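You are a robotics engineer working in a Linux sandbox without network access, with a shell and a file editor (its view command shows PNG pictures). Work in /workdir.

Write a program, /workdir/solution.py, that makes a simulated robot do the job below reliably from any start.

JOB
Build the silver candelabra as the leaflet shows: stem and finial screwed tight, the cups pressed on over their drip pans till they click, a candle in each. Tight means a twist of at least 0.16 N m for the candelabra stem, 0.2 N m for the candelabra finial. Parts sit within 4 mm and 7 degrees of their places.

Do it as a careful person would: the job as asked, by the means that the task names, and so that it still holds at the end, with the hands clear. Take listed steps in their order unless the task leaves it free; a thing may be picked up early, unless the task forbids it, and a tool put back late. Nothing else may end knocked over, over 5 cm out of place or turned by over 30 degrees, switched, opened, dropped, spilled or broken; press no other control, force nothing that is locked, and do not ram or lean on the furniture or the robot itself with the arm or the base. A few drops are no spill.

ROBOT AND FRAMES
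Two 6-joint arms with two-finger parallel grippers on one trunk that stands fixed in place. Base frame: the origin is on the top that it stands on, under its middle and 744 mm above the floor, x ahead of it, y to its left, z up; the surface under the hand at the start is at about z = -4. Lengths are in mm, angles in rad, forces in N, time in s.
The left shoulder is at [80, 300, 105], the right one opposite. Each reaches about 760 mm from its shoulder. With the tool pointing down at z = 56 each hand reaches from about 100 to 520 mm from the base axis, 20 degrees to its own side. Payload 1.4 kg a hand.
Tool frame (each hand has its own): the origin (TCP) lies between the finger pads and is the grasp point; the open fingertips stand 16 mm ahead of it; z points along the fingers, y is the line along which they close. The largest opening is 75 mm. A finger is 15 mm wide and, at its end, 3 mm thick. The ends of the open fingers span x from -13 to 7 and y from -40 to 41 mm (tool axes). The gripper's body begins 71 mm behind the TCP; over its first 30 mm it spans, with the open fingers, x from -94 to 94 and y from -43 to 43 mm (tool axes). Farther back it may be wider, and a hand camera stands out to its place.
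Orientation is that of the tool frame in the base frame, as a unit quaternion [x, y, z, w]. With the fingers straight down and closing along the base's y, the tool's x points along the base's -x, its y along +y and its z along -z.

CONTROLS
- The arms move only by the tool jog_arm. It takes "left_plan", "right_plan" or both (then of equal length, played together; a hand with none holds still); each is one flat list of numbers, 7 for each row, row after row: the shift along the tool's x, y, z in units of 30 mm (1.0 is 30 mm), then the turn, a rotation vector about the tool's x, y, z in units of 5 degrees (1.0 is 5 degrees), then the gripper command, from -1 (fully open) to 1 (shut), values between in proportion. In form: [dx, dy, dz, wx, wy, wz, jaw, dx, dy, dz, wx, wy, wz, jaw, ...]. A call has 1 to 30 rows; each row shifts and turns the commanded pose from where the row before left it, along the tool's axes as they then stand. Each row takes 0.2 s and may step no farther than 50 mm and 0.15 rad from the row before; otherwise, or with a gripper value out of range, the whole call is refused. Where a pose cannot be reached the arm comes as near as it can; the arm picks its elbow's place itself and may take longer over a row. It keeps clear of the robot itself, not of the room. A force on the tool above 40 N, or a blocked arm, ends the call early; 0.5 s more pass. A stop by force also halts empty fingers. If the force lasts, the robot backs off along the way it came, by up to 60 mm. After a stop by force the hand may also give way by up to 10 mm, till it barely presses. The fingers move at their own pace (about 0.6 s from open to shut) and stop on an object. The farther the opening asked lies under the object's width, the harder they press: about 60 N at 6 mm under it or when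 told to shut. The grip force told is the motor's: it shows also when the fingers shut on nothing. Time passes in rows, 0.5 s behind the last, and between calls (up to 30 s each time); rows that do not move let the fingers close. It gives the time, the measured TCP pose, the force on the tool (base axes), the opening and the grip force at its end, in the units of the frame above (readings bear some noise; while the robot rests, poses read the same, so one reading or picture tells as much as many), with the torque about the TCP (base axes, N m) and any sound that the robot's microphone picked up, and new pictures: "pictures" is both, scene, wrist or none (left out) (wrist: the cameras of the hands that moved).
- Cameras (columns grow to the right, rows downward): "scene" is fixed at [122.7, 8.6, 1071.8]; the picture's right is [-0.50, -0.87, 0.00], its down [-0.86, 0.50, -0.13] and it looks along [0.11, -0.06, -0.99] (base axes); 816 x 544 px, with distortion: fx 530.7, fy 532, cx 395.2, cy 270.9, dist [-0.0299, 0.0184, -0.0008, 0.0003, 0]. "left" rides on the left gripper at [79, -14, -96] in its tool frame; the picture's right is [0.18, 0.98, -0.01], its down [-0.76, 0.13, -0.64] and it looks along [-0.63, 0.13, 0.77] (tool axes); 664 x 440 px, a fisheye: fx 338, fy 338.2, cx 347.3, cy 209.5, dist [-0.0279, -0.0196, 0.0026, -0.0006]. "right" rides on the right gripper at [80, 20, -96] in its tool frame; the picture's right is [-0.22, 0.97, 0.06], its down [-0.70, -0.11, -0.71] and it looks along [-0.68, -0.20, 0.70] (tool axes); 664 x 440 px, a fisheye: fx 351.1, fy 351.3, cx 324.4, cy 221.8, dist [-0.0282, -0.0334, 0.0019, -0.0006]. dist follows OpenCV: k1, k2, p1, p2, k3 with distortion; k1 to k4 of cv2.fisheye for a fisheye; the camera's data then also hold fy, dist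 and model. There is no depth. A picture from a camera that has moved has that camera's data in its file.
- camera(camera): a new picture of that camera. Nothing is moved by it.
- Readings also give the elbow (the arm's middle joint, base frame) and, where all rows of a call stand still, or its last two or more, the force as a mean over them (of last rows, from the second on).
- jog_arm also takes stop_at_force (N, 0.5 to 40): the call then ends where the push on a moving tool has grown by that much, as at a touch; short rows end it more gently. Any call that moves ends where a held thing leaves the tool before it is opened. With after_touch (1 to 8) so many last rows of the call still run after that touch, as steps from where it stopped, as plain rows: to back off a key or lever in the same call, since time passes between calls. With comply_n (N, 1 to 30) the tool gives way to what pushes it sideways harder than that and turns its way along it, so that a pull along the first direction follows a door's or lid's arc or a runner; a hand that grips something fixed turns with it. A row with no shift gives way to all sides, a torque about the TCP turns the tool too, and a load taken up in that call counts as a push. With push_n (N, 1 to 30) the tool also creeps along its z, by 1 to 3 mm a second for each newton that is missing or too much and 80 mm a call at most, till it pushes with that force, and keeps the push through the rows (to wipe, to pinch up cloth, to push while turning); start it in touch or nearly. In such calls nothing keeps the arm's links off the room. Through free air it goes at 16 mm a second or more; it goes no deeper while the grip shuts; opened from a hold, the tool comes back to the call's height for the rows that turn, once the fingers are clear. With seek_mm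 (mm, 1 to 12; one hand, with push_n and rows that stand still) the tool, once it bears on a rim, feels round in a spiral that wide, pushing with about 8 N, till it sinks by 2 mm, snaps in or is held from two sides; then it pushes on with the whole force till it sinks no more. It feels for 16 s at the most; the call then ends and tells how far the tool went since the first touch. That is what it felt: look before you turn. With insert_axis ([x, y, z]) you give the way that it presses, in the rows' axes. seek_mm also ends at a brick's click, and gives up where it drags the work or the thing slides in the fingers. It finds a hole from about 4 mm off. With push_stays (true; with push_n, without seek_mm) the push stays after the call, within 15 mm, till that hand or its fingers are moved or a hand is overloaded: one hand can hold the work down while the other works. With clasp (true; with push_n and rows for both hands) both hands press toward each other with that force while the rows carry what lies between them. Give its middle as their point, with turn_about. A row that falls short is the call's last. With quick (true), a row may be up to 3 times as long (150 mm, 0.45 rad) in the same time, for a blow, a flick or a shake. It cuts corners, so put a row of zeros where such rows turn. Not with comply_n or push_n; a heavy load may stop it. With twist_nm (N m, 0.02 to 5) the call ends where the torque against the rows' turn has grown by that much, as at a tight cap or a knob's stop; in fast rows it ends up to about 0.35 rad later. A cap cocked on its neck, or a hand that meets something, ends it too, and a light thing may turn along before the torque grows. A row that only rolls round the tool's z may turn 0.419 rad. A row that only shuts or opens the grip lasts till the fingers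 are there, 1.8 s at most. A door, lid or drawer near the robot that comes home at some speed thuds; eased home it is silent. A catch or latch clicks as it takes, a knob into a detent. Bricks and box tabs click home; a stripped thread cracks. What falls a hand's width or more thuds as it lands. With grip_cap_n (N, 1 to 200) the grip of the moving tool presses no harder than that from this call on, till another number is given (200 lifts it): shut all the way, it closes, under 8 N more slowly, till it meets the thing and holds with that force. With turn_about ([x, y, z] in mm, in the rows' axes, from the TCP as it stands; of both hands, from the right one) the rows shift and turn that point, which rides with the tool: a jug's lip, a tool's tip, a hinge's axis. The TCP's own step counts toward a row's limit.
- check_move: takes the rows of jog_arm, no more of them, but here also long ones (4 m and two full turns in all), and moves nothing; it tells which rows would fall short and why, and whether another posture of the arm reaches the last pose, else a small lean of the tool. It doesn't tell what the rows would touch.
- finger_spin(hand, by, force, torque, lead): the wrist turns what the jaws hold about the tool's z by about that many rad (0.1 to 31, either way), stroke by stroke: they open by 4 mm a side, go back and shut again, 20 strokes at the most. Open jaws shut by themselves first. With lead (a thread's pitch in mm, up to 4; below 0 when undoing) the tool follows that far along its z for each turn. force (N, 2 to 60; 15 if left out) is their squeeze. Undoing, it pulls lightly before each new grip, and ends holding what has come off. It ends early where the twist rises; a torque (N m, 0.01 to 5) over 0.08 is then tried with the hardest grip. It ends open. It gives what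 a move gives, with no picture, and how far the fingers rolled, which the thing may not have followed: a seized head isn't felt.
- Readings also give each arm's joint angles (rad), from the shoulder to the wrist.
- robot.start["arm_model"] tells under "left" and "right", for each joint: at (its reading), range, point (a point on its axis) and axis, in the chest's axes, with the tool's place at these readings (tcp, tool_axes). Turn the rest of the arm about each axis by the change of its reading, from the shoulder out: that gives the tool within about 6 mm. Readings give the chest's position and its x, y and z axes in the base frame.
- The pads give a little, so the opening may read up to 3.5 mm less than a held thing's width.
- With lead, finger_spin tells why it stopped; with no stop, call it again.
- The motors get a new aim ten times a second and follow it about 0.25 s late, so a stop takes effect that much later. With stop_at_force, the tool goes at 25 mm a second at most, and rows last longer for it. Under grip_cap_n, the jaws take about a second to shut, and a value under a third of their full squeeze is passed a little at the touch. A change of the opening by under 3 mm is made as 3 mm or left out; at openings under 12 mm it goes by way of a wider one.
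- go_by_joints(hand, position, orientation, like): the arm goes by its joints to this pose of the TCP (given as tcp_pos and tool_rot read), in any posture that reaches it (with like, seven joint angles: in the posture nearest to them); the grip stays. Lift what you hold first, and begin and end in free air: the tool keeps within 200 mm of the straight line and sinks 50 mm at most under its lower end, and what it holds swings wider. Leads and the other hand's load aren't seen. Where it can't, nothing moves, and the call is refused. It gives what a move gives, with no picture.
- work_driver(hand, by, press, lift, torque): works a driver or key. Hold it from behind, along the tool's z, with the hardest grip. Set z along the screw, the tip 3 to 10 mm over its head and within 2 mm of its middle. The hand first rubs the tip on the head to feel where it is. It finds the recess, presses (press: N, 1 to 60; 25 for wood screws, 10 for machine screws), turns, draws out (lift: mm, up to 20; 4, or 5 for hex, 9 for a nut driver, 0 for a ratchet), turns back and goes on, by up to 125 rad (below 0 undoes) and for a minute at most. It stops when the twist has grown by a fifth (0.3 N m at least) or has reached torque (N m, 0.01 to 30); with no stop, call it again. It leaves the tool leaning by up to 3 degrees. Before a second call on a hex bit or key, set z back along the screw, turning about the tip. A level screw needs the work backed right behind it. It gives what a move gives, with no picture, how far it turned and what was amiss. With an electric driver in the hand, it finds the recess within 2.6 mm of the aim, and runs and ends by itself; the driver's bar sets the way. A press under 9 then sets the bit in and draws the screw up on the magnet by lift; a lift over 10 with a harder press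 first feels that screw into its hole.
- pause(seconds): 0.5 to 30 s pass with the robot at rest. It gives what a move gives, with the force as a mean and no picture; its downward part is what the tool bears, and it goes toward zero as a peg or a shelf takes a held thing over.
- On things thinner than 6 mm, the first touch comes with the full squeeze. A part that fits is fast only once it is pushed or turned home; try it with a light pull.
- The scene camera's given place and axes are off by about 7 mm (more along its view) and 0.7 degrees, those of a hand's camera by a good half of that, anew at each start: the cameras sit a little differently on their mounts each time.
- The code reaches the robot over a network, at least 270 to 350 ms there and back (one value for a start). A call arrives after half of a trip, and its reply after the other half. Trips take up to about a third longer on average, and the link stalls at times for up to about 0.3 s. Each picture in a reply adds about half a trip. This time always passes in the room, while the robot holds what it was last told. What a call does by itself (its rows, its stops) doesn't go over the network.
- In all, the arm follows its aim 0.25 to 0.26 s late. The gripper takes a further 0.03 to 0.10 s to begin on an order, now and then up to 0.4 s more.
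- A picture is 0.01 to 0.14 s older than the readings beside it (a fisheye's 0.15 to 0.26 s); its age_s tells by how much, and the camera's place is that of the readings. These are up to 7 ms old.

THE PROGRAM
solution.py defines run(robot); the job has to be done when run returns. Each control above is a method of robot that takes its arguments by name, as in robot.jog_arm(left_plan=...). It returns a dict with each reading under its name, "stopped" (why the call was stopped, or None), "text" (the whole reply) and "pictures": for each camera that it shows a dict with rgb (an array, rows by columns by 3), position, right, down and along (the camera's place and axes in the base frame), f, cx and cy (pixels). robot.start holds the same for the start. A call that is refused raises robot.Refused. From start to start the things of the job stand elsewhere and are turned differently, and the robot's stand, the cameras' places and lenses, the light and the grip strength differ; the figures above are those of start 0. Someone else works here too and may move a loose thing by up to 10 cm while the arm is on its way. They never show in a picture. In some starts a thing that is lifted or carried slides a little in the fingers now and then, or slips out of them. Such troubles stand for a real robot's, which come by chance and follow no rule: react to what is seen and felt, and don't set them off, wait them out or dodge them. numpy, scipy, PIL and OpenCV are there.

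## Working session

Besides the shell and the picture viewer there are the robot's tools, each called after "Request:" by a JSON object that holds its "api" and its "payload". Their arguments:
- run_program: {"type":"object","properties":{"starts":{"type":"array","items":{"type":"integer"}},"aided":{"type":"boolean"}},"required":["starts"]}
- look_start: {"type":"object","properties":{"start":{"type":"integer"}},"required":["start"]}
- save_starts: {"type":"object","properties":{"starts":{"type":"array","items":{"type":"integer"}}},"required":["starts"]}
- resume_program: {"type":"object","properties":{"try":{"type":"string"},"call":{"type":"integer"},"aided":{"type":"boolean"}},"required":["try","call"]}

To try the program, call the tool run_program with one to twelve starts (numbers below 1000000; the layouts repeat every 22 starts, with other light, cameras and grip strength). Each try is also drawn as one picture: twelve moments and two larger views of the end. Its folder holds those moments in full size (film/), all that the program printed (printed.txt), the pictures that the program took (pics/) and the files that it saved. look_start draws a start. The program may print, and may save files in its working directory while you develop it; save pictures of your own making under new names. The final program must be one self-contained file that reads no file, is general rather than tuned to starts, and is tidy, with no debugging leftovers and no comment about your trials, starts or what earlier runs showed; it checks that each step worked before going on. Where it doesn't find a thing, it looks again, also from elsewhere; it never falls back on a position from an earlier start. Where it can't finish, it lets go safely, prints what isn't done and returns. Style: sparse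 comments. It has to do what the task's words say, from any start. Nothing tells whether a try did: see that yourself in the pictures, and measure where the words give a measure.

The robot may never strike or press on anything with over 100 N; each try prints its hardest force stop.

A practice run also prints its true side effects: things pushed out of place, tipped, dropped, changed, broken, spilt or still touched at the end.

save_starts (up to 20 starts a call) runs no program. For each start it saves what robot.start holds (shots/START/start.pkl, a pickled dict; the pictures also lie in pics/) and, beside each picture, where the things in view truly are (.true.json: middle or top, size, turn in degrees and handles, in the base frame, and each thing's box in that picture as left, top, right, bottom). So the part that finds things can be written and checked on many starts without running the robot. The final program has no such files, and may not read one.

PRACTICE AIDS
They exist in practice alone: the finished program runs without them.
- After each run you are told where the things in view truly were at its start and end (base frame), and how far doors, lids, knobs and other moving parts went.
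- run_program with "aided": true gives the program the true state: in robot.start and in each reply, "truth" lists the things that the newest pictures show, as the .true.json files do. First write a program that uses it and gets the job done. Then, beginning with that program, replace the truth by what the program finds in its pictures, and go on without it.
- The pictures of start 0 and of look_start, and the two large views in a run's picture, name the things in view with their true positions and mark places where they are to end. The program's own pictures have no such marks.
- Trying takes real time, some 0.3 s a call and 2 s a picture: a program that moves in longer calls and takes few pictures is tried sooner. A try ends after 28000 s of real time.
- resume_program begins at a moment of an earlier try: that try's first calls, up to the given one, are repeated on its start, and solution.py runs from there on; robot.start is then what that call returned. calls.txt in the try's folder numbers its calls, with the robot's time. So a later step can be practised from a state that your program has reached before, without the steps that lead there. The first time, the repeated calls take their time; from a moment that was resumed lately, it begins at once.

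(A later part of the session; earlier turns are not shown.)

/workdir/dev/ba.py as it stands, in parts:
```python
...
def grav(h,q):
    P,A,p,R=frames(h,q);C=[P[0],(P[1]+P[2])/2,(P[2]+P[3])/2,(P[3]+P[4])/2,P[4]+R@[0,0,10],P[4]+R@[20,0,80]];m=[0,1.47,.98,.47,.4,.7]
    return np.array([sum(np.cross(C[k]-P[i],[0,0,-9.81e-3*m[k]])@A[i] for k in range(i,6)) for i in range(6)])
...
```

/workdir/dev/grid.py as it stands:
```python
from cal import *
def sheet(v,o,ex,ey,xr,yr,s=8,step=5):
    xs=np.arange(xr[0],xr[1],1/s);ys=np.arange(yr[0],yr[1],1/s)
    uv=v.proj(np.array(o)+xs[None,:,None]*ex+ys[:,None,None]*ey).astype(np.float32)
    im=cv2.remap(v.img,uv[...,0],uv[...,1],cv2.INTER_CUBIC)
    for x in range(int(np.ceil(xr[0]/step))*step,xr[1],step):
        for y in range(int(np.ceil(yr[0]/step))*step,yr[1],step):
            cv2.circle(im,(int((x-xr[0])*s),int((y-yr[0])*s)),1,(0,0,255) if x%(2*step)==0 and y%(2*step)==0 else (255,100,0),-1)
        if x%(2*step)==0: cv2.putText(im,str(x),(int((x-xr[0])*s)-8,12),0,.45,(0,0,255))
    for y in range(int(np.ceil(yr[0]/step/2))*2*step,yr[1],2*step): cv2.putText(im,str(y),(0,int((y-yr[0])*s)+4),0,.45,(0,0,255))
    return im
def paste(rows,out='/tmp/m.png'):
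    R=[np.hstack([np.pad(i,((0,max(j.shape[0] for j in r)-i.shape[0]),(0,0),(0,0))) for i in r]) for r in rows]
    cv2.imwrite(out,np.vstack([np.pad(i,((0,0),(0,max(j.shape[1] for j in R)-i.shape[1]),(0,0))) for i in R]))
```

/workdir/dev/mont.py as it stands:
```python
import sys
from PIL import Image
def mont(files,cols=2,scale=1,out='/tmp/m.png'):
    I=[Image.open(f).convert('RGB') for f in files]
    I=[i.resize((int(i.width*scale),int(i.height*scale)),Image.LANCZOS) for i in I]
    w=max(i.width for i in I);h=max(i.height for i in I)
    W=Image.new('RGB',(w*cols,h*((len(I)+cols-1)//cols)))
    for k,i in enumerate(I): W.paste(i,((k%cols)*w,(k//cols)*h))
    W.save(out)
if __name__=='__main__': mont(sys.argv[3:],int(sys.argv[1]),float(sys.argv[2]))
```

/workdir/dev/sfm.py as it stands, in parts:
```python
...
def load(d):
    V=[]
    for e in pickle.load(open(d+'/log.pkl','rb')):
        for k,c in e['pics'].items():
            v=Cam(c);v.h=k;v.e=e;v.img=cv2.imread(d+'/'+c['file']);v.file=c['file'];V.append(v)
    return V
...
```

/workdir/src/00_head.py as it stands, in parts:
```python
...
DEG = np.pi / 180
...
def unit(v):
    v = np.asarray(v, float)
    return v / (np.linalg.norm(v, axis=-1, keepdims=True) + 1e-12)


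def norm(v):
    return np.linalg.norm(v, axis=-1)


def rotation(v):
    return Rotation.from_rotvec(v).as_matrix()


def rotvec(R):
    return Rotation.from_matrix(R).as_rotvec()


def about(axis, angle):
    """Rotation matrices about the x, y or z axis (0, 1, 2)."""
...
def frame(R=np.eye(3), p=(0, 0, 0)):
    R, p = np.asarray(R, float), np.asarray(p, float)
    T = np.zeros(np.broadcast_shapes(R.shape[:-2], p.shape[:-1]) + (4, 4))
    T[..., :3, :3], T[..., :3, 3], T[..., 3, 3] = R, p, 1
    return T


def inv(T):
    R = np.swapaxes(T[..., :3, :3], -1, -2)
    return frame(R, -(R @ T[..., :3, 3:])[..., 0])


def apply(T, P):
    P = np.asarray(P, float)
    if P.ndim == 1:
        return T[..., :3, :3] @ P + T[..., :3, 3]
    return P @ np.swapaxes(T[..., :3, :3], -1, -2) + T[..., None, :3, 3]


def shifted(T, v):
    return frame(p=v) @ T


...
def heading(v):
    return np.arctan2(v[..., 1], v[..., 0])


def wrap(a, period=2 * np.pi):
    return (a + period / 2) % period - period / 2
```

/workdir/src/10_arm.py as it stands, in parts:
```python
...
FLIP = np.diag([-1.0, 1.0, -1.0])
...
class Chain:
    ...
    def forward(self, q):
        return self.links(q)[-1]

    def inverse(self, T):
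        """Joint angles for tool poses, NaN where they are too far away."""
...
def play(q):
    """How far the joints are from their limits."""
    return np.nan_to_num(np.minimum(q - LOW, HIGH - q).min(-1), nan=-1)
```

```bash
cd /workdir/dev && cat > h.py <<'E'
import pickle,time
np.set_printoptions(precision=2,suppress=True,linewidth=170)
OFF={'left':np.array([.9,-.17,-.2,-1.15,1.03,.83])*DEG,'right':np.array([-.4,-.2,.2,-.2,.65,2.63])*DEG}
LEAD=np.array([.35,.75,.8,.55,.6,.55])*DEG
def ori(yaw=0,pitch=0,roll=0): return about(2,yaw*DEG)@about(1,-pitch*DEG)@about(2,roll*DEG)@FLIP
class H(Chain):
    n=0;log=[]
    def __init__(s,name,robot):
        super().__init__(name);s.robot=robot;s.read(robot.start);s.aim=s.q.copy();s.jaw=-1;s.dir=np.zeros(6)
    def read(s,r): s.r=r;s.q=np.array(r[s.name+'_joint angles'])[[0,1,3,4,5,6]]
    def true(s): return s.forward(s.q+OFF[s.name])
    def call(s,fn,tag='',**k):
        t=time.time()
        try: r=getattr(s.robot,fn)(**k)
        except s.robot.Refused as e: print(tag,'REFUSED',e);return
        s.read(r);h=s.name;H.n+=1
        ex={a:b for a,b in r.items() if not a.startswith(('left_','right_','chest')) and a not in('text','time','pictures','truth','stopped') and 'joints allow' not in a}
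        print(H.n,h[0],tag,'t%.1f'%r['time'],s.true()[:3,3].round(1),'lag',((s.aim-s.q)/DEG).round(2),'F',r.get(h+'_mean force',r[h+'_ft_force']),r[h+'_ft_torque'],'o',r[h+'_opening'],r[h+'_grasp_force'],r['stopped'] or '',ex or '')
        e={a:b for a,b in r.items() if a!='pictures'};e['h']=h;e['qc']=s.aim.copy();e['pics']={}
        for k,c in (r.get('pictures') or {}).items():
            fn='im%03d_%s.png'%(H.n,k);cv2.imwrite(fn,c['rgb'][...,::-1]);e['pics'][k]=dict({a:b for a,b in c.items() if a!='rgb'},file=fn)
        H.log.append(e);pickle.dump(H.log,open('log.pkl','wb'))
        return r
    def rows(s,Ts,tag='',still=2,**k):
        rows=[];A=s.forward(s.aim)
        for B in list(Ts)+[Ts[-1] if len(Ts) else A]*still:
            D=inv(A)@B;rows+=[*D[:3,3]/30,*rotvec(D[:3,:3])/(5*DEG),s.jaw];A=B
        s.aim=s.inverse(A);rows=[float(v) for v in rows]
        while len(rows)>210: s.robot.jog_arm(**{s.name+'_plan':rows[:210]});rows=rows[210:]
        return s.call('jog_arm',tag,**{s.name+'_plan':rows},**k)
    def path(s,Q,tag='',lead=True,**k):
        Q=np.array(Q)-OFF[s.name];C=[]
        for a,b in zip(Q,Q[1:]):
            s.dir=np.clip(s.dir+(b-a)/(.1*DEG),-1,1)*lead;C.append(b+s.dir*LEAD)
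        assert play(np.array(C)).min()>-.01,(tag,C[-1])
        return s.rows(s.forward(np.array(C)),tag,**k)
    def go(s,T,tag='',**k):
        a=s.q+OFF[s.name];b=s.inverse(T);assert play(b)>0,(tag,b);P=s.forward(np.linspace(a,b,21));D=inv(P[:-1])@P[1:]
        n=int(20*max(norm(D[:,:3,3]).max()/34,norm(rotvec(D[:,:3,:3])).max()/.085))+1
        s.goal=T;return s.path(np.linspace(a,b,n+1),tag,**k)
    def line(s,T,n,tag='',**k):
        A=s.true();w=rotvec(T[:3,:3]@A[:3,:3].T);t=np.linspace(0,1,n+1)[:,None];s.goal=T
        return s.path(s.inverse(frame(rotation(w*t)@A[:3,:3],A[:3,3]+t*(T[:3,3]-A[:3,3]))),tag,**k)
    def grip(s,w,tag='grip',still=6,**k):
        s.jaw=1-2*w/75;return s.rows([],tag,still=still,**k)
    def sync(s): s.aim=s.q.copy();s.dir*=0
    def look(s,what='wrist'):
        r=s.rows([],'look',still=3,pictures=what);s.truth=r.get('truth');return r
    def say(s,*names):
        for t in s.truth or []:
            if any(n in t['name'] for n in names): print('   T',t['name'],t['centre'],t['yaw'],t['tilt'])
E
cat > e5.py <<'E'
def run(robot):
    R=H('right',robot);F=np.array([422.6,-35,0])
    T=frame(ori(35),F+[0,0,110]);R.go(T,'above');R.call('pause','p',seconds=1);R.call('pause','p',seconds=2)
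    print(robot.check_move(right_plan=[-20,0,0,0,0,0,-1])['text'])
    A=shifted(R.forward(R.q),[0,0,-10]);R.aim=R.inverse(A)
    R.call('go_by_joints','gbj',hand='right',position=A[:3,3].tolist(),orientation=Rotation.from_matrix(A[:3,:3]).as_quat().tolist())
    R.call('pause','p',seconds=1)
    R.jaw=.2;T=frame(ori(35),F+[0,0,49]);R.line(T,8,'down');R.look();R.say('foot')
    def twist():
        for a in (15,30,15,0): R.line(T@frame(about(2,a*DEG)),5,'tw%d'%a,still=0)
    twist();R.line(shifted(T,[0,0,30]),6,'up');R.call('pause','p',seconds=1);R.line(T,6,'down');R.call('pause','p',seconds=1)
    R.grip(0);twist()
    R.line(shifted(T,[0,0,40]),6,'up');R.call('pause','p',seconds=1);R.look('both');R.say('foot')
    R.line(shifted(T,[-60,0,25]),6,'over');R.call('pause','p',seconds=1);R.line(shifted(T,[-60,0,0]),6,'down');R.grip(30);R.line(shifted(T,[-60,0,60]),6,'up');R.look();R.say('foot')
E
cat > ex.sh <<'E'
cd /workdir; cat src/00_head.py src/10_arm.py dev/h.py dev/$1.py > solution.py
E
sh ex.sh e5
```

```text
(no output)
```

Request:
{"api": "run_program", "payload": {"starts": [0], "aided": true}}

```text
start 0: the program crashed; ended at 0 s after 0 calls; force stops 0; side effects: none; picture: runs/007_start0/film.png
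truly, at the start (base frame, mm): candelabra foot middle [420.0, -33.0, 19.0], turned -105.0 degrees; candelabra hub middle [129.0, -17.0, 7.0], turned -159.0 degrees; candelabra arm middle [308.0, 127.0, 9.0], turned 5.0 degrees; drip pan middle [222.0, -205.0, 17.0], turned 53.0 degrees; red candle middle [224.0, -328.0, 51.0], turned 178.0 degrees; candelabra arm middle [220.0, 199.0, 11.0], turned -106.0 degrees; drip pan middle [302.0, -203.0, 17.0], turned 6.0 degrees; red candle middle [307.0, -355.0, 51.0], turned -177.0 degrees; candelabra arm middle [297.0, 265.0, 15.0], turned -109.0 degrees; drip pan middle [382.0, -200.0, 17.0], turned -7.0 degrees; red candle middle [387.0, -352.0, 51.0], turned 108.0 degrees; candelabra arm middle [617.0, 263.0, 5.0], turned -153.0 degrees; drip pan middle [462.0, -197.0, 17.0], turned 87.0 degrees; red candle middle [467.0, -349.0, 51.0], turned -44.0 degrees; candelabra stem middle [441.0, 84.0, 11.0], turned -153.0 degrees; candelabra finial middle [156.0, 282.0, 9.0], turned 59.0 degrees
truly, at the end (base frame, mm): candelabra foot middle [420.0, -33.0, 19.0], turned -105.0 degrees; candelabra hub middle [129.0, -17.0, 7.0], turned -159.0 degrees; candelabra arm middle [308.0, 127.0, 9.0], turned 5.0 degrees; drip pan middle [222.0, -205.0, 17.0], turned 53.0 degrees; red candle middle [224.0, -328.0, 51.0], turned 178.0 degrees; candelabra arm middle [220.0, 199.0, 11.0], turned -106.0 degrees; drip pan middle [302.0, -203.0, 17.0], turned 6.0 degrees; red candle middle [307.0, -355.0, 51.0], turned -177.0 degrees; candelabra arm middle [297.0, 265.0, 15.0], turned -109.0 degrees; drip pan middle [382.0, -200.0, 17.0], turned -7.0 degrees; red candle middle [387.0, -352.0, 51.0], turned 108.0 degrees; candelabra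 arm middle [617.0, 263.0, 5.0], turned -153.0 degrees; drip pan middle [462.0, -197.0, 17.0], turned 87.0 degrees; red candle middle [467.0, -349.0, 51.0], turned -44.0 degrees; candelabra stem middle [441.0, 84.0, 11.0], turned -153.0 degrees; candelabra finial middle [156.0, 282.0, 9.0], turned 59.0 degrees
Traceback (most recent call last):
  File "solution.py", line 191, in run
    T=frame(ori(35),F+[0,0,110]);R.go(T,'above');R.call('pause','p',seconds=1);R.call('pause','p',seconds=2)
                                 ~~~~^^^^^^^^^^^
  File "solution.py", line 175, in go
    a=s.q+OFF[s.name];b=s.inverse(T);assert play(b)>0,(tag,b);P=s.forward(np.linspace(a,b,21));D=inv(P[:-1])@P[1:]
                                            ^^^^^^^^^
AssertionError: ('above', array([0.63,  nan,  nan,  nan, 1.57, 0.02]))
```

```bash
cd /workdir/dev && cat > mock.py <<'E'
import sys,os,pickle,io,contextlib,numpy as np
G={};exec(compile(open('/workdir/solution.py').read(),'/workdir/solution.py','exec'),G)
class M:
    class Refused(Exception): pass
    def __init__(s):
        s.start=pickle.load(open('/workdir/shots/0/start.pkl','rb')) if len(sys.argv)<2 else pickle.load(open(f'/workdir/runs/{sys.argv[1]}/log.pkl','rb'))[int(sys.argv[2])-1]
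        s.r={a:b for a,b in s.start.items() if a not in('pictures','pics','h','qc')};s.c={h:G['Chain'](h) for h in G['SIDE']}
    def jog_arm(s,**k):
        for h,c in s.c.items():
            T=c.forward(np.array(s.r[h+'_joint angles'])[[0,1,3,4,5,6]])
            for r in np.reshape(k.get(h+'_plan',[]),(-1,7)):
                assert np.linalg.norm(r[:3])<=5/3 and (np.linalg.norm(r[3:6])<=1.718 or np.abs(r[:5]).max()<1e-9),r
                T=T@G['frame'](G['rotation'](r[3:6]*np.radians(5)),r[:3]*30)
            s.r[h+'_joint angles']=np.insert(c.inverse(T),2,0)
        return dict(s.r)
    def __getattr__(s,n): return lambda **k:dict(s.r)
os.makedirs('/tmp/mock',exist_ok=True);os.chdir('/tmp/mock')
with contextlib.redirect_stdout(io.StringIO()): G['run'](M())
print('mock ok')
E
echo 'shift; python3 dev/mock.py $@ 2>&1 | tail -7 | cut -c1-200' >> ex.sh; sed -i 's/T=frame(ori(35),F+\[0,0,110\])/T=frame(ori(35,10),F+[0,0,110])/;s/ori(35),F+\[0,0,49\]/ori(35,0,-70),F+[0,0,49]/;s/R.line(T,8,/R.line(T,12,/' e5.py; sh ex.sh e5
```

```text
mock ok
```

Request:
{"api": "run_program", "payload": {"starts": [0], "aided": true}}

```text
start 0: the program ran to its end; ended at 62 s after 30 calls; force stops 0; side effects: none; picture: runs/008_start0/film.png
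truly, at the start (base frame, mm): candelabra foot middle [420.0, -33.0, 19.0], turned -105.0 degrees; candelabra hub middle [129.0, -17.0, 7.0], turned -159.0 degrees; candelabra arm middle [308.0, 127.0, 9.0], turned 5.0 degrees; drip pan middle [222.0, -205.0, 17.0], turned 53.0 degrees; red candle middle [224.0, -328.0, 51.0], turned 178.0 degrees; candelabra arm middle [220.0, 199.0, 11.0], turned -106.0 degrees; drip pan middle [302.0, -203.0, 17.0], turned 6.0 degrees; red candle middle [307.0, -355.0, 51.0], turned -177.0 degrees; candelabra arm middle [297.0, 265.0, 15.0], turned -109.0 degrees; drip pan middle [382.0, -200.0, 17.0], turned -7.0 degrees; red candle middle [387.0, -352.0, 51.0], turned 108.0 degrees; candelabra arm middle [617.0, 263.0, 5.0], turned -153.0 degrees; drip pan middle [462.0, -197.0, 17.0], turned 87.0 degrees; red candle middle [467.0, -349.0, 51.0], turned -44.0 degrees; candelabra stem middle [441.0, 84.0, 11.0], turned -153.0 degrees; candelabra finial middle [156.0, 282.0, 9.0], turned 59.0 degrees
truly, at the end (base frame, mm): candelabra foot middle [384.0, -33.0, 19.0], turned -99.0 degrees; candelabra hub middle [129.0, -17.0, 7.0], turned -159.0 degrees; candelabra arm middle [308.0, 127.0, 9.0], turned 5.0 degrees; drip pan middle [222.0, -205.0, 17.0], turned 53.0 degrees; red candle middle [224.0, -328.0, 51.0], turned 178.0 degrees; candelabra arm middle [220.0, 199.0, 11.0], turned -106.0 degrees; drip pan middle [302.0, -203.0, 17.0], turned 6.0 degrees; red candle middle [307.0, -355.0, 51.0], turned -177.0 degrees; candelabra arm middle [297.0, 265.0, 15.0], turned -109.0 degrees; drip pan middle [382.0, -200.0, 17.0], turned -7.0 degrees; red candle middle [387.0, -352.0, 51.0], turned 108.0 degrees; candelabra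 arm middle [617.0, 263.0, 5.0], turned -153.0 degrees; drip pan middle [462.0, -197.0, 17.0], turned 87.0 degrees; red candle middle [467.0, -349.0, 51.0], turned -44.0 degrees; candelabra stem middle [441.0, 84.0, 11.0], turned -153.0 degrees; candelabra finial middle [156.0, 282.0, 9.0], turned 59.0 degrees
, -0.02] o 30.0 0.2  
12 r up t26.0 [421.9 -36.2  82.1] lag [ 0.38  1.69 -1.72  0.94 -0.75 -0.58] F [-4.88, -2.9, -1.64] [0.0, -0.03, -0.06] o 30.0 0.0  
13 r p t28.0 [421.9 -36.2  82.1] lag [ 0.38  1.69 -1.72  0.94 -0.75 -0.58] F [-5.29, -3.37, -1.69] [0.01, -0.01, -0.04] o 30.0 0.1  
14 r down t30.4 [422.6 -35.4  49.4] lag [ 0.38  0.82  0.76 -0.57 -0.63 -0.47] F [1.17, 0.77, 1.42] [-0.05, 0.01, -0.03] o 30.0 0.0  
15 r p t32.3 [422.6 -35.4  49.4] lag [ 0.38  0.82  0.76 -0.57 -0.63 -0.47] F [1.18, 0.15, 1.14] [-0.05, 0.0, -0.05] o 30.0 0.1  
16 r grip t34.7 [423.9 -34.1  48.3] lag [ 0.38  0.82  0.53  0.11 -0.46 -0.35] F [2.72, 0.0, 3.77] [0.01, -0.08, 0.01] o 7.0 59.8  
17 r tw15 t36.6 [424.4 -35.9  48.9] lag [-0.16 -1.13  1.43 -0.51  0.27  2.56] F [2.6, 1.1, 3.0] [0.08, -0.05, 0.12] o 7.0 60.0  
18 r tw30 t38.6 [423.  -33.4  49.7] lag [ 0.02 -1.08  1.51 -0.64  0.37  2.1 ] F [3.5, 2.2, 2.3] [0.13, -0.1, 0.21] o 7.0 60.2  
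19 r tw15 t40.5 [424.  -36.1  49. ] lag [ 0.01  1.17 -1.49  0.94  0.06 -2.49] F [-5.8, -2.2, -2.8] [0.0, -0.15, -0.23] o 7.0 59.6  
20 r tw0 t42.3 [423.2 -33.9  49. ] lag [ 0.38  1.   -1.25  0.93 -0.46 -2.07] F [-5.2, -2.8, -2.3] [0.09, -0.07, -0.07] o 7.0 60.2  
21 r up t44.8 [424.7 -39.1  56.1] lag [ 0.15 -1.5  -4.2   3.63 -1.91 -0.87] F [-6.47, -4.14, -13.74] [0.07, -0.09, 0.0] o 7.0 59.6  
22 r p t46.6 [424.5 -38.8  56.2] lag [ 0.15 -1.5  -4.2   3.63 -1.79 -0.87] F [-6.53, -3.99, -13.97] [0.04, -0.03, -0.04] o 7.0 60.2  
23 r look t48.1 [424.5 -38.8  56.2] lag [ 0.15 -1.5  -4.2   3.63 -1.79 -0.87] F [-6.44, -4.21, -13.91] [0.06, -0.01, -0.04] o 7.0 60.2  
   T candelabra foot [421.0, -39.0, 25.0] -105.0 4
24 r over t50.9 [385.2 -32.2  50.5] lag [ 0.64 -3.68  0.63  4.84 -3.55  0.44] F [8.14, 4.22, -5.8] [-0.2, 0.0, 0.16] o 7.0 59.9  
25 r p t52.7 [385.2 -32.1  50.5] lag [ 0.64 -3.68  0.63  4.84 -3.55  0.32] F [8.06, 3.41, -5.94] [-0.11, 0.02, 0.13] o 7.0 60.0  
26 r down t55.2 [384.7 -32.5  49.3] lag [ 0.64 -1.14  2.03  2.81 -3.55 -0.66] F [8.71, 2.93, 2.96] [-0.46, 0.34, 0.0] o 7.0 59.6  
27 r grip t57.4 [366.5 -32.8  47.5] lag [ 0.47 -1.08  1.    0.46 -0.46 -0.6 ] F [3.76, 1.87, 0.95] [-0.04, -0.03, -0.03] o 30.3 0.3  
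28 r up t59.9 [361.3 -36.  104.3] lag [ 0.35 -0.25 -0.8   0.2   0.27 -0.26] F [-1.65, -1.32, -1.45] [0.03, 0.01, -0.04] o 30.3 0.1  
29 r look t61.3 [361.3 -36.  104.3] lag [ 0.35 -0.25 -0.8   0.2   0.27 -0.26] F [-1.98, -1.51, -1.82] [0.03, -0.01, -0.01] o 30.3 0.0  
   T candelabra foot [384.0, -33.0, 19.0] -99.0 0
```

```bash
cd /workdir && head -14 runs/008_start0/printed.txt
```

```text
1 r above t2.9 [419.7 -31.7 113.8] lag [-0.25  1.25 -0.8  -0.62  0.42 -0.75] F [-4.66, -2.91, -2.1] [0.02, 0.02, -0.02] o 75.1 0.1  
2 r p t4.8 [419.7 -31.7 113.8] lag [-0.25  1.25 -0.8  -0.62  0.42 -0.75] F [-4.66, -3.65, -2.0] [0.04, 0.02, -0.04] o 75.1 0.1  
3 r p t7.6 [419.7 -31.7 113.8] lag [-0.25  1.25 -0.8  -0.62  0.42 -0.75] F [-4.75, -3.47, -2.25] [0.0, 0.04, -0.02] o 75.1 0.0  
right hand would fall short: row 1 (row 1: joint 4 at its end (1 is at the shoulder); short by 585.0 mm and 0.0 rad; no clear posture reaches the last pose from here)
4 r gbj t9.0 [417.7 -33.2 101.5] lag [ 0.   -0.87  0.97 -1.36  0.    0.  ] F [2.3, 1.9, 1.9] [0.0, 0.01, 0.01] o 75.1 0.1  
5 r p t10.9 [419.8 -31.6 101.4] lag [ 0.   -0.87  0.97 -0.73  0.    0.  ] F [2.82, 2.14, 1.57] [-0.02, 0.02, 0.01] o 75.1 0.1  
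6 r down t14.5 [422.7 -36.3  48.9] lag [-0.21 -0.91  1.04 -0.86 -0.57  0.86] F [2.69, 1.99, 0.81] [-0.06, 0.01, 0.03] o 30.0 0.0  
7 r look t16.0 [422.7 -36.2  48.9] lag [-0.21 -0.91  1.04 -0.86 -0.57  0.75] F [2.07, 1.98, 0.7] [-0.01, 0.03, 0.03] o 30.0 0.0  
   T candelabra foot [420.0, -33.0, 19.0] -105.0 0
8 r tw15 t18.0 [420.5 -32.3  48.1] lag [-0.56 -1.07  1.03 -0.56  0.21  1.64] F [3.0, 3.0, 2.0] [-0.01, -0.03, 0.03] o 30.0 0.0  
9 r tw30 t19.9 [420.9 -31.3  48.4] lag [-0.61 -1.08  1.11 -0.41  1.26  1.87] F [2.9, 3.9, 2.0] [0.0, -0.01, 0.09] o 30.0 0.1  
10 r tw15 t21.7 [423.  -35.8  51.1] lag [-0.22  1.23 -1.15  0.59  0.63 -1.46] F [-4.1, -2.2, -1.1] [0.03, -0.06, -0.01] o 30.0 0.1  
11 r tw0 t23.6 [423.4 -35.7  51.7] lag [ 0.38  1.4  -1.25  0.76  0.22 -1.56] F [-4.5, -3.1, -1.3] [0.0, -0.05, -0.02] o 30.0 0.2  
12 r up t26.0 [421.9 -36.2  82.1] lag [ 0.38  1.69 -1.72  0.94 -0.75 -0.58] F [-4.88, -2.9, -1.64] [0.0, -0.03, -0.06] o 30.0 0.0  
```

```bash
cd /workdir/dev
cat >> h.py <<'E'
P0=pickle.load(open('/workdir/dev/P0.pkl','rb'))
def lying_grip(T,s,alpha):
    a=T[:3,2];y=unit(np.cross(a,UP));u=np.cross(y,a);al=abs(alpha)*DEG
    z=-np.cos(al)*u-np.sin(al)*a;x=(np.cos(al)*a-np.sin(al)*u)*np.sign(alpha)
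    return frame(np.c_[x,np.cross(z,x),z],apply(T,[0,0,s]))
def options(h,p,held):
    o=[]
    for a in range(0,360,10):
        T=frame(about(2,a*DEG),p)@inv(held);m=min(play(h.inverse(T)),play(h.inverse(shifted(T,[0,0,40]))))
        if m>.08: o.append((m,int(heading(T[:3,2])/DEG),T))
    return o
def near(o,head): return min(o,key=lambda t:abs(wrap((t[1]-head)*DEG)))[2]
def axis(h): return (h.true()[:3,:3].T@-UP).tolist()
def up(T,z): return shifted(T,[0,0,z])
E
cat > e6.py <<'E'
def run(robot):
    L=H('left',robot);F=np.array([422.6,-35,-4]);S=P0['stem'][0]
    G=lying_grip(S,45,33);L.jaw=-.2;L.go(up(G,60),'above');L.look();L.line(G,8,'down');L.grip(0);held=inv(L.true())@S;held[1,3]=0
    L.line(up(G,80),6,'up');L.look();L.say('stem')
    o=options(L,F+[0,0,47.5],held);print([(round(a,2),b) for a,b,c in o].__repr__().replace('np.float64',''))
    T=near(o,20);L.go(up(T,50),'over');L.line(up(T,8),8,'near');L.look('both');L.say('stem','foot')
E
sh ex.sh e6
```

```text
mock ok
```

Request:
{"api": "run_program", "payload": {"starts": [0], "aided": true}}

```text
start 0: the program ran to its end; ended at 26 s after 9 calls; force stops 0; side effects: candelabra stem is still touched; picture: runs/009_start0/film.png
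truly, at the start (base frame, mm): candelabra foot middle [420.0, -33.0, 19.0], turned -105.0 degrees; candelabra hub middle [129.0, -17.0, 7.0], turned -159.0 degrees; candelabra arm middle [308.0, 127.0, 9.0], turned 5.0 degrees; drip pan middle [222.0, -205.0, 17.0], turned 53.0 degrees; red candle middle [224.0, -328.0, 51.0], turned 178.0 degrees; candelabra arm middle [220.0, 199.0, 11.0], turned -106.0 degrees; drip pan middle [302.0, -203.0, 17.0], turned 6.0 degrees; red candle middle [307.0, -355.0, 51.0], turned -177.0 degrees; candelabra arm middle [297.0, 265.0, 15.0], turned -109.0 degrees; drip pan middle [382.0, -200.0, 17.0], turned -7.0 degrees; red candle middle [387.0, -352.0, 51.0], turned 108.0 degrees; candelabra arm middle [617.0, 263.0, 5.0], turned -153.0 degrees; drip pan middle [462.0, -197.0, 17.0], turned 87.0 degrees; red candle middle [467.0, -349.0, 51.0], turned -44.0 degrees; candelabra stem middle [441.0, 84.0, 11.0], turned -153.0 degrees; candelabra finial middle [156.0, 282.0, 9.0], turned 59.0 degrees
truly, at the end (base frame, mm): candelabra foot middle [420.0, -33.0, 19.0], turned -105.0 degrees; candelabra hub middle [129.0, -17.0, 7.0], turned -159.0 degrees; candelabra arm middle [308.0, 127.0, 9.0], turned 5.0 degrees; drip pan middle [222.0, -205.0, 17.0], turned 53.0 degrees; red candle middle [224.0, -328.0, 51.0], turned 178.0 degrees; candelabra arm middle [220.0, 199.0, 11.0], turned -106.0 degrees; drip pan middle [302.0, -203.0, 17.0], turned 6.0 degrees; red candle middle [307.0, -355.0, 51.0], turned -177.0 degrees; candelabra arm middle [297.0, 265.0, 15.0], turned -109.0 degrees; drip pan middle [382.0, -200.0, 17.0], turned -7.0 degrees; red candle middle [387.0, -352.0, 51.0], turned 108.0 degrees; candelabra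 arm middle [617.0, 263.0, 5.0], turned -153.0 degrees; drip pan middle [462.0, -197.0, 17.0], turned 87.0 degrees; red candle middle [467.0, -349.0, 51.0], turned -44.0 degrees; candelabra stem middle [419.0, -32.0, 102.0], turned 64.0 degrees; candelabra finial middle [156.0, 282.0, 9.0], turned 59.0 degrees
1 l above t4.3 [450.7  69.5  68.1] lag [ 0.36 -1.2   0.8  -0.5  -0.71 -0.46] F [3.31, -1.12, 0.74] [0.03, 0.05, 0.06] o 45.1 0.1  
2 l look t5.8 [451.1  69.4  67.8] lag [ 0.36 -1.2   0.69 -0.27 -0.71 -0.35] F [3.36, -0.95, 0.68] [0.04, 0.04, 0.05] o 45.1 0.1  
3 l down t8.8 [447.9  70.2  14.9] lag [ 0.3   1.37  0.85 -1.56 -0.71  0.35] F [-0.51, 1.6, 4.27] [0.1, -0.07, 0.03] o 45.1 0.2  
4 l grip t11.1 [449.   69.3  14.7] lag [ 0.3   1.25  0.85 -1.15 -0.59  0.35] F [-0.39, 1.21, 2.88] [0.07, 0.02, -0.02] o 28.1 59.8  
5 l up t13.5 [445.6  71.7  78.1] lag [ 0.19 -2.1  -1.17 -0.3  -0.56 -0.44] F [-0.21, 0.15, -3.82] [-0.02, -0.02, 0.06] o 28.1 59.8  
6 l look t14.9 [445.5  71.8  78.1] lag [ 0.19 -2.1  -1.17 -0.36 -0.56 -0.33] F [-0.3, 0.43, -3.54] [-0.01, 0.0, 0.0] o 28.1 60.0  
   T candelabra stem [438.0, 87.0, 74.0] -154.0 89
[((0.27), 20), ((0.16), 30), ((0.36), -109)]
7 l over t21.6 [416.8 -36.9 129. ] lag [ 0.29  0.54 -1.26  0.27  2.84 -0.35] F [-1.49, 4.83, -2.04] [-0.06, 0.06, 0.02] o 28.1 59.6  
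8 l near t24.4 [418.5 -36.8  96.1] lag [ 0.1   1.08  0.4  -0.18  1.35  0.75] F [-0.12, 0.05, 0.75] [0.04, 0.04, 0.02] o 28.1 59.7  
9 l look t25.9 [418.5 -36.8  96.1] lag [ 0.1   1.08  0.4  -0.18  1.35  0.75] F [0.49, -0.5, 0.54] [0.04, 0.01, -0.02] o 28.1 59.7  
   T candelabra foot [420.0, -33.0, 19.0] -105.0 0
   T candelabra stem [419.0, -32.0, 102.0] 64.0 1
```

```bash
cd /workdir && python3 dev/mont.py 2 0.9 runs/009_start0/im002_left.png runs/009_start0/im006_left.png runs/009_start0/im009_left.png runs/009_start0/im009_scene.png; ls runs/009_start0 runs/009_start0/film
```

```text
runs/009_start0:
calls.txt
film
film.png
im002_left.png
im006_left.png
im009_left.png
im009_scene.png
log.pkl
pics
printed.txt
solution.py

runs/009_start0/film:
00_0s.png
01_0s.png
02_6s.png
03_6s.png
04_11s.png
05_11s.png
06_22s.png
07_22s.png
08_26s.png
09_26s.png
10_26s.png
11_26s.png
```

View /tmp/m.png

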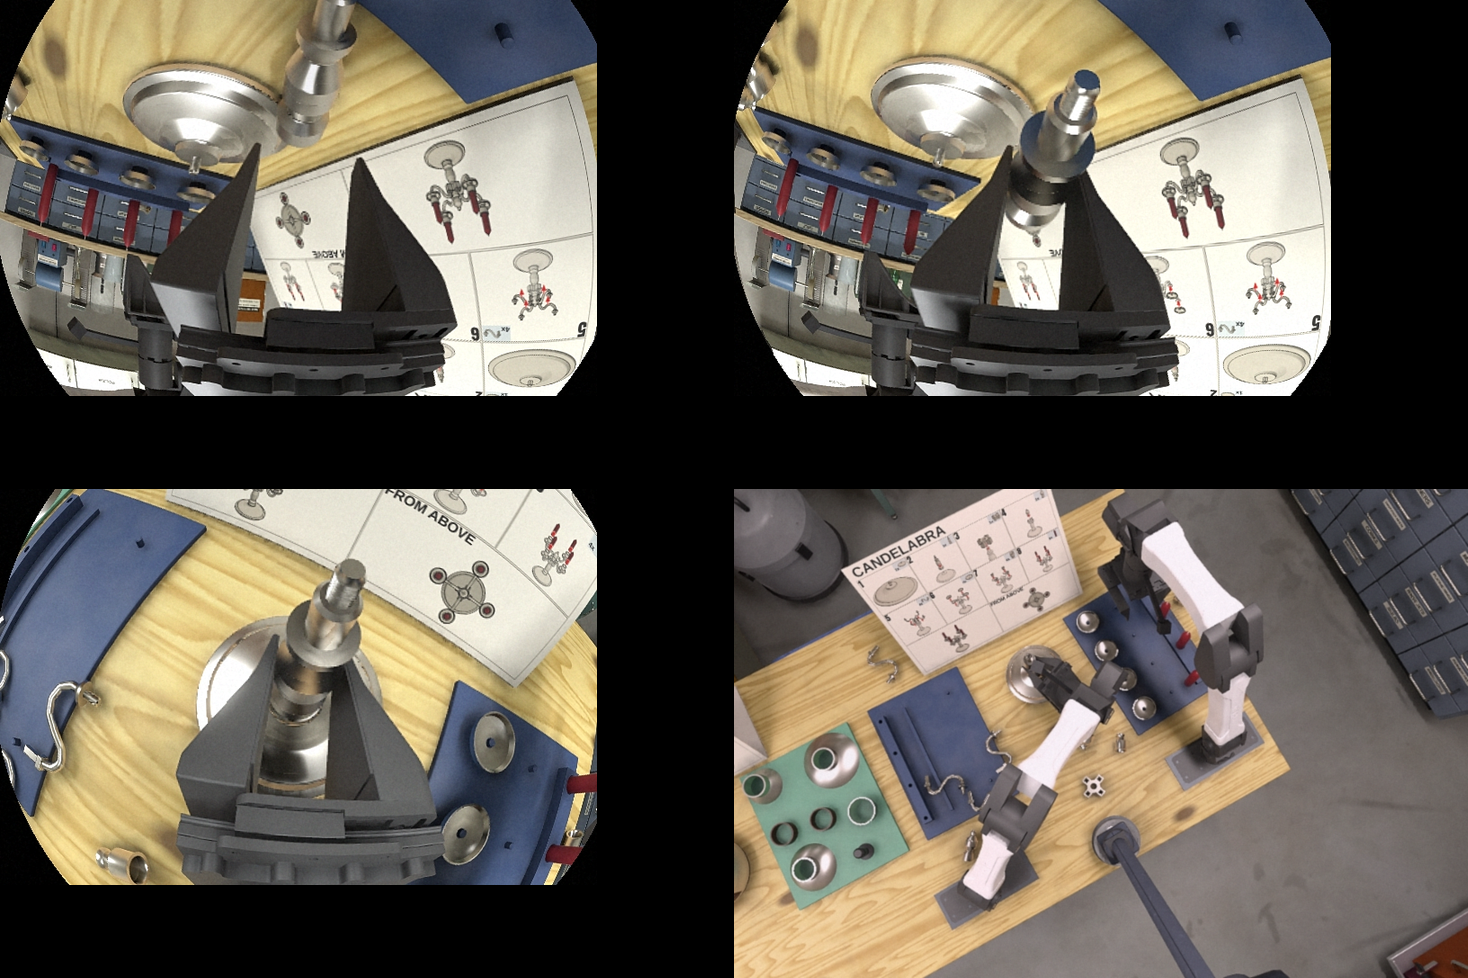

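```bash
cd /workdir/dev && python3 - <<'E'
s=open('h.py').read()
s=s.replace("while len(rows)>210: s.robot.jog_arm(**{s.name+'_plan':rows[:210]});rows=rows[210:]","while len(rows)>210: s.call('jog_arm','..',**{s.name+'_plan':rows[:210]});rows=rows[210:]")
s=s.replace("e['pics']={}","e['pics']={};e['jaw']=s.jaw")
s=s.replace("        print(H.n,","        if tag!='..': print(H.n,")
s+='''
def resume(robot,run,n):
    H.log=pickle.load(open(f'/workdir/runs/{run}/log.pkl','rb'))[:n];H.n=n;o=[]
    for h in SIDE:
        a=H(h,robot);o.append(a)
        for e in H.log:
            if e['h']==h: a.aim=e['qc'];a.jaw=e.get('jaw',1)
    return o
def probe(s):
    """commanded pose from check_move shortfalls"""
    o=[]
    for d in np.r_[np.eye(3)]:
        o.append(s.robot.check_move(**{s.name+'_plan':[*(d*100).tolist(),0,0,0,s.jaw]})['text']);H.n+=1;H.log.append(H.log[-1])
    print(o)
'''
open('h.py','w').write(s)
E
cat > e7.py <<'E'
def run(robot):
    L,R=resume(robot,'009_start0',9)
    L.line(shifted(L.true(),[-2,2,22]),6,'off');L.look();L.say('stem')
    r=L.rows([],'seek',still=3,push_n=8,seek_mm=6,insert_axis=axis(L));L.look();L.say('stem','foot')
    w=np.array(axis(L))*1.0;c=[0,0,0]
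    for k in range(2):
        L.call('jog_arm','turn',left_plan=[0,0,0,*(w*.8).tolist(),1]*5,push_n=6,insert_axis=axis(L));L.look();L.say('stem')
    L.grip(45);L.look();L.say('stem','foot')
E
sh ex.sh e7 009_start0 9
```

```text
mock ok
```

Request:
{"api": "resume_program", "payload": {"try": "009_start0", "call": 9, "aided": true}}

```text
start 0: the program ran to its end; ended at 63 s after 10 calls; force stops 0; side effects: candelabra stem is still touched; picture: runs/010_start0/film.png
truly, at the start (base frame, mm): candelabra foot middle [420.0, -33.0, 19.0], turned -105.0 degrees; candelabra hub middle [129.0, -17.0, 7.0], turned -159.0 degrees; candelabra arm middle [308.0, 127.0, 9.0], turned 5.0 degrees; drip pan middle [222.0, -205.0, 17.0], turned 53.0 degrees; red candle middle [224.0, -328.0, 51.0], turned 178.0 degrees; candelabra arm middle [220.0, 199.0, 11.0], turned -106.0 degrees; drip pan middle [302.0, -203.0, 17.0], turned 6.0 degrees; red candle middle [307.0, -355.0, 51.0], turned -177.0 degrees; candelabra arm middle [297.0, 265.0, 15.0], turned -109.0 degrees; drip pan middle [382.0, -200.0, 17.0], turned -7.0 degrees; red candle middle [387.0, -352.0, 51.0], turned 108.0 degrees; candelabra arm middle [617.0, 263.0, 5.0], turned -153.0 degrees; drip pan middle [462.0, -197.0, 17.0], turned 87.0 degrees; red candle middle [467.0, -349.0, 51.0], turned -44.0 degrees; candelabra stem middle [441.0, 84.0, 11.0], turned -153.0 degrees; candelabra finial middle [156.0, 282.0, 9.0], turned 59.0 degrees
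truly, at the end (base frame, mm): candelabra foot middle [418.0, -34.0, 19.0], turned -107.0 degrees; candelabra hub middle [129.0, -17.0, 7.0], turned -159.0 degrees; candelabra arm middle [308.0, 127.0, 9.0], turned 5.0 degrees; drip pan middle [222.0, -205.0, 17.0], turned 53.0 degrees; red candle middle [224.0, -328.0, 51.0], turned 178.0 degrees; candelabra arm middle [220.0, 199.0, 11.0], turned -106.0 degrees; drip pan middle [302.0, -203.0, 17.0], turned 6.0 degrees; red candle middle [307.0, -355.0, 51.0], turned -177.0 degrees; candelabra arm middle [297.0, 265.0, 15.0], turned -109.0 degrees; drip pan middle [382.0, -200.0, 17.0], turned -7.0 degrees; red candle middle [387.0, -352.0, 51.0], turned 108.0 degrees; candelabra arm middle [617.0, 263.0, 5.0], turned -153.0 degrees; drip pan middle [462.0, -197.0, 17.0], turned 87.0 degrees; red candle middle [467.0, -349.0, 51.0], turned -44.0 degrees; candelabra stem middle [418.0, -34.0, 94.0], turned 65.0 degrees; candelabra finial middle [156.0, 282.0, 9.0], turned 59.0 degrees
10 l off t28.7 [415.9 -32.6 102.6] lag [ 0.46 -2.36 -1.15  0.15  0.54  0.45] F [0.45, 0.79, -4.01] [0.04, -0.03, -0.02] o 28.1 59.8  
11 l look t30.1 [415.9 -32.6 102.6] lag [ 0.46 -2.36 -1.15  0.15  0.54  0.45] F [0.38, 0.69, -3.71] [0.06, -0.02, 0.01] o 28.1 60.2  
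   T candelabra stem [417.0, -28.0, 107.0] 65.0 3
12 l seek t51.5 [418.8 -35.9  87.1] lag [  0.12  -0.81 -13.12  21.8   -4.55   8.48] F [-0.81, -1.45, 5.33] [0.38, 0.08, 0.02] o 28.1 59.4  {'the left tool went since the first touch': [-2.6, -0.4, -0.3]}
13 l look t53.0 [418.8 -35.9  87.1] lag [  0.12  -0.81 -13.12  21.8   -4.55   8.48] F [-5.24, -1.83, 6.61] [0.36, 0.1, 0.05] o 28.1 59.8  
   T candelabra foot [418.0, -34.0, 19.0] -107.0 0
   T candelabra stem [418.0, -34.0, 94.0] 61.0 0
14 l turn t54.4 [419.  -35.4  85.8] lag [  0.46   2.34 -20.23  32.92  -3.35  16.67] F [-5.6, -5.2, 9.5] [0.31, 0.41, 0.03] o 28.1 60.0  {'left hand out of reach, approached as far as the arm can': 'row 2 (row 2: joint 6 at its end (1 is at the shoulder); short by 0.0 mm and 0.035 rad)'}
15 l look t55.8 [419.1 -35.7  86.5] lag [  0.46   2.45 -20.34  33.21  -3.35  16.96] F [-6.4, -5.32, 8.84] [0.33, 0.33, 0.06] o 28.1 59.9  
   T candelabra stem [418.0, -34.0, 94.0] 57.0 0
16 l turn t57.0 [418.9 -35.3  85.9] lag [  0.46   2.45 -20.46  33.21  -3.35  16.96] F [-5.8, -4.8, 8.9] [0.38, 0.22, 0.02] o 28.1 60.4  {'left hand out of reach, approached as far as the arm can': 'row 1 (row 1: joint 6 at its end (1 is at the shoulder); short by 0.0 mm and 0.07 rad)'}
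17 l look t58.5 [418.9 -35.3  85.9] lag [  0.46   2.45 -20.46  33.21  -3.35  16.96] F [-4.34, -5.31, 7.79] [0.39, 0.12, -0.01] o 28.1 60.2  
   T candelabra stem [418.0, -34.0, 94.0] 57.0 0
18 l grip t60.9 [427.2 -25.3  71. ] lag [  2.35   2.16 -21.37  33.84   0.14  15.58] F [-0.77, -1.83, 3.2] [-0.02, 0.01, -0.02] o 45.1 0.5  
19 l look t62.4 [427.2 -25.3  71. ] lag [  2.35   2.16 -21.37  33.84   0.14  15.58] F [-0.32, -1.2, 2.79] [0.0, -0.03, 0.04] o 45.1 0.3  
   T candelabra foot [418.0, -34.0, 19.0] -107.0 0
   T candelabra stem [418.0, -34.0, 94.0] 65.0 0
```

```bash
cd /workdir/dev && cat > kk.py <<'E'
from lib import *
import ba
def jac(c,q):
    T=c.forward(q);D=c.forward(q+np.eye(6)*1e-5)
    return np.c_[(D[:,:3,3]-T[:3,3])/1000,rotvec(D[:,:3,:3]@T[:3,:3].T)]/1e-5
for ds in (('006_start0','008_start0','009_start0'),('004_start0',),('004_start4',)):
  for h in SIDE:
    c=Chain(h);A=[]
    for d in ds:
      for e in pickle.load(open(f'../runs/{d}/log.pkl','rb')):
        if e.get('h')==h and h+'_joint angles' in e and e['qc'] is not None:
            q=np.array(e[h+'_joint angles'])[[0,1,3,4,5,6]];w=np.r_[e[h+'_ft_force'],e[h+'_ft_torque']]
            A.append(np.r_[e['qc']-q,jac(c,q)@w,ba.grav(h,q)])
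    A=np.array(A);A=A[np.abs(A[:,:6]).max(1)<.1];o=''
    for j in range(6):
        X=np.c_[A[:,j],np.ones(len(A)),A[:,12+j]*(j in(1,2))];k=np.linalg.lstsq(X,A[:,6+j],rcond=None)[0];o+=' | %.0f %.2f %.2f sd%.2f'%(*k,(A[:,6+j]-X@k).std()/k[0]/DEG)
    print(ds[0],h[0],len(A),o)
L=pickle.load(open('../runs/010_start0/log.pkl','rb'));c=Chain('left')
T=[c.forward(np.array(e['left_joint angles'])[[0,1,3,4,5,6]]) for e in L]
for i in (11,13,17): print(rotvec(T[i][:3,:3]@T[10][:3,:3].T)/DEG,L[i]['left_joint angles'])
print([l for l in L[11]['text'].split('\n') if not l.startswith(('left_','right_','chest'))])
E
python3 kk.py
```

```text
006_start0 l 29  | -36 -0.15 0.00 sd-0.56 | -18 -0.06 0.02 sd-2.11 | -54 -1.12 0.19 sd-0.39 | 10 0.02 0.00 sd2.87 | -3 0.04 0.00 sd-2.14 | -2 -0.01 0.00 sd-3.06
006_start0 r 74  | -30 0.07 0.00 sd-0.64 | -7 -1.00 0.15 sd-11.12 | -58 2.44 -0.49 sd-0.41 | 7 -0.00 0.00 sd7.52 | -9 -0.01 0.00 sd-0.87 | 1 -0.02 0.00 sd5.13
004_start0 l 27  | -24 0.06 0.00 sd-0.69 | 18 -0.01 0.01 sd0.68 | -49 0.24 -0.05 sd-0.41 | 8 0.17 0.00 sd3.99 | -5 0.03 0.00 sd-1.50 | -1 -0.01 0.00 sd-4.38
004_start0 r 52  | -14 0.04 0.00 sd-1.24 | 17 -0.08 0.02 sd0.89 | -52 2.23 -0.45 sd-0.44 | 27 0.07 0.00 sd1.19 | 3 -0.01 0.00 sd2.37 | -2 -0.00 0.00 sd-1.95
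004_start4 l 27  | -21 0.08 0.00 sd-0.77 | 18 -0.23 0.06 sd0.43 | -57 3.41 -0.68 sd-0.31 | 1 0.15 0.00 sd51.97 | -6 0.03 0.00 sd-1.40 | -2 -0.02 0.00 sd-2.78
004_start4 r 52  | -18 0.02 0.00 sd-0.80 | 18 -0.08 0.03 sd0.81 | -53 1.41 -0.25 sd-0.43 | 35 0.20 0.00 sd0.83 | 1 0.00 0.00 sd5.78 | -2 -0.00 0.00 sd-1.93
[-1.16 -7.35 -3.54] [1.079, 0.675, 0.0, 1.621, 0.531, 2.606, -1.941]
[-1.33 -7.77 -7.6 ] [1.073, 0.62, 0.0, 1.745, 0.337, 2.585, -2.084]
[-3.56 -5.2  -6.46] [1.04, 0.623, 0.0, 1.765, 0.321, 2.524, -2.065]
['time: 51.5', "left joints allow a turn about the tool's z of: [0.0, -4.014]", 'the left tool went since the first touch: [-2.6, -0.4, -0.3]']
```

```bash
cd /workdir/dev
cat >> h.py <<'E'
K=np.array([80,80,80,10,10,10.])
def jacobian(c,q,pt=np.zeros(3)):
    T=c.forward(q);D=c.forward(q+np.eye(6)*1e-5)
    return np.c_[(apply(D,pt)-apply(T,pt))/1000,rotvec(D[:,:3,:3]@T[:3,:3].T)]/1e-5
def gbj(s,A):
    s.aim=s.inverse(A);s.dir*=0
    s.call('go_by_joints','gbj',hand=s.name,position=A[:3,3].tolist(),orientation=Rotation.from_matrix(A[:3,:3]).as_quat().tolist())
def swing(s,p,tl,a,b,tag,step=7,**k):
    n=int(abs(a-b)/step)+1;Q=[s.q+OFF[s.name]]+[s.inverse(frame(ori(x,tl),p)) for x in np.linspace(a,b,n+1)[1:]]
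    return s.path(Q,tag,**k)
E
cat > e8.py <<'E'
def run(robot):
    L,R=resume(robot,'010_start0',19)
    A=L.forward(L.q);L.call('jog_arm','back',left_plan=[.5,0,-.6,0,0,0,-.2]*5)
    gbj(L,frame(ori(0,20),[300,250,170]))
    p=np.array([420.6,-36,136]);R.jaw=.2;R.go(frame(ori(85,45),p+[0,0,35]),'..');R.line(frame(ori(85,45),p),5,'at')
    for k in range(16):
        R.grip(0,'..',still=2);swing(R,p,45,85,-15,'s',still=0,pictures='wrist');R.truth=R.r.get('truth');R.say('stem','foot')
        R.grip(32,'..',still=1);swing(R,p,45,-15,85,'..',still=1)
E
sh ex.sh e8 010_start0 19
```

```text
mock ok
```

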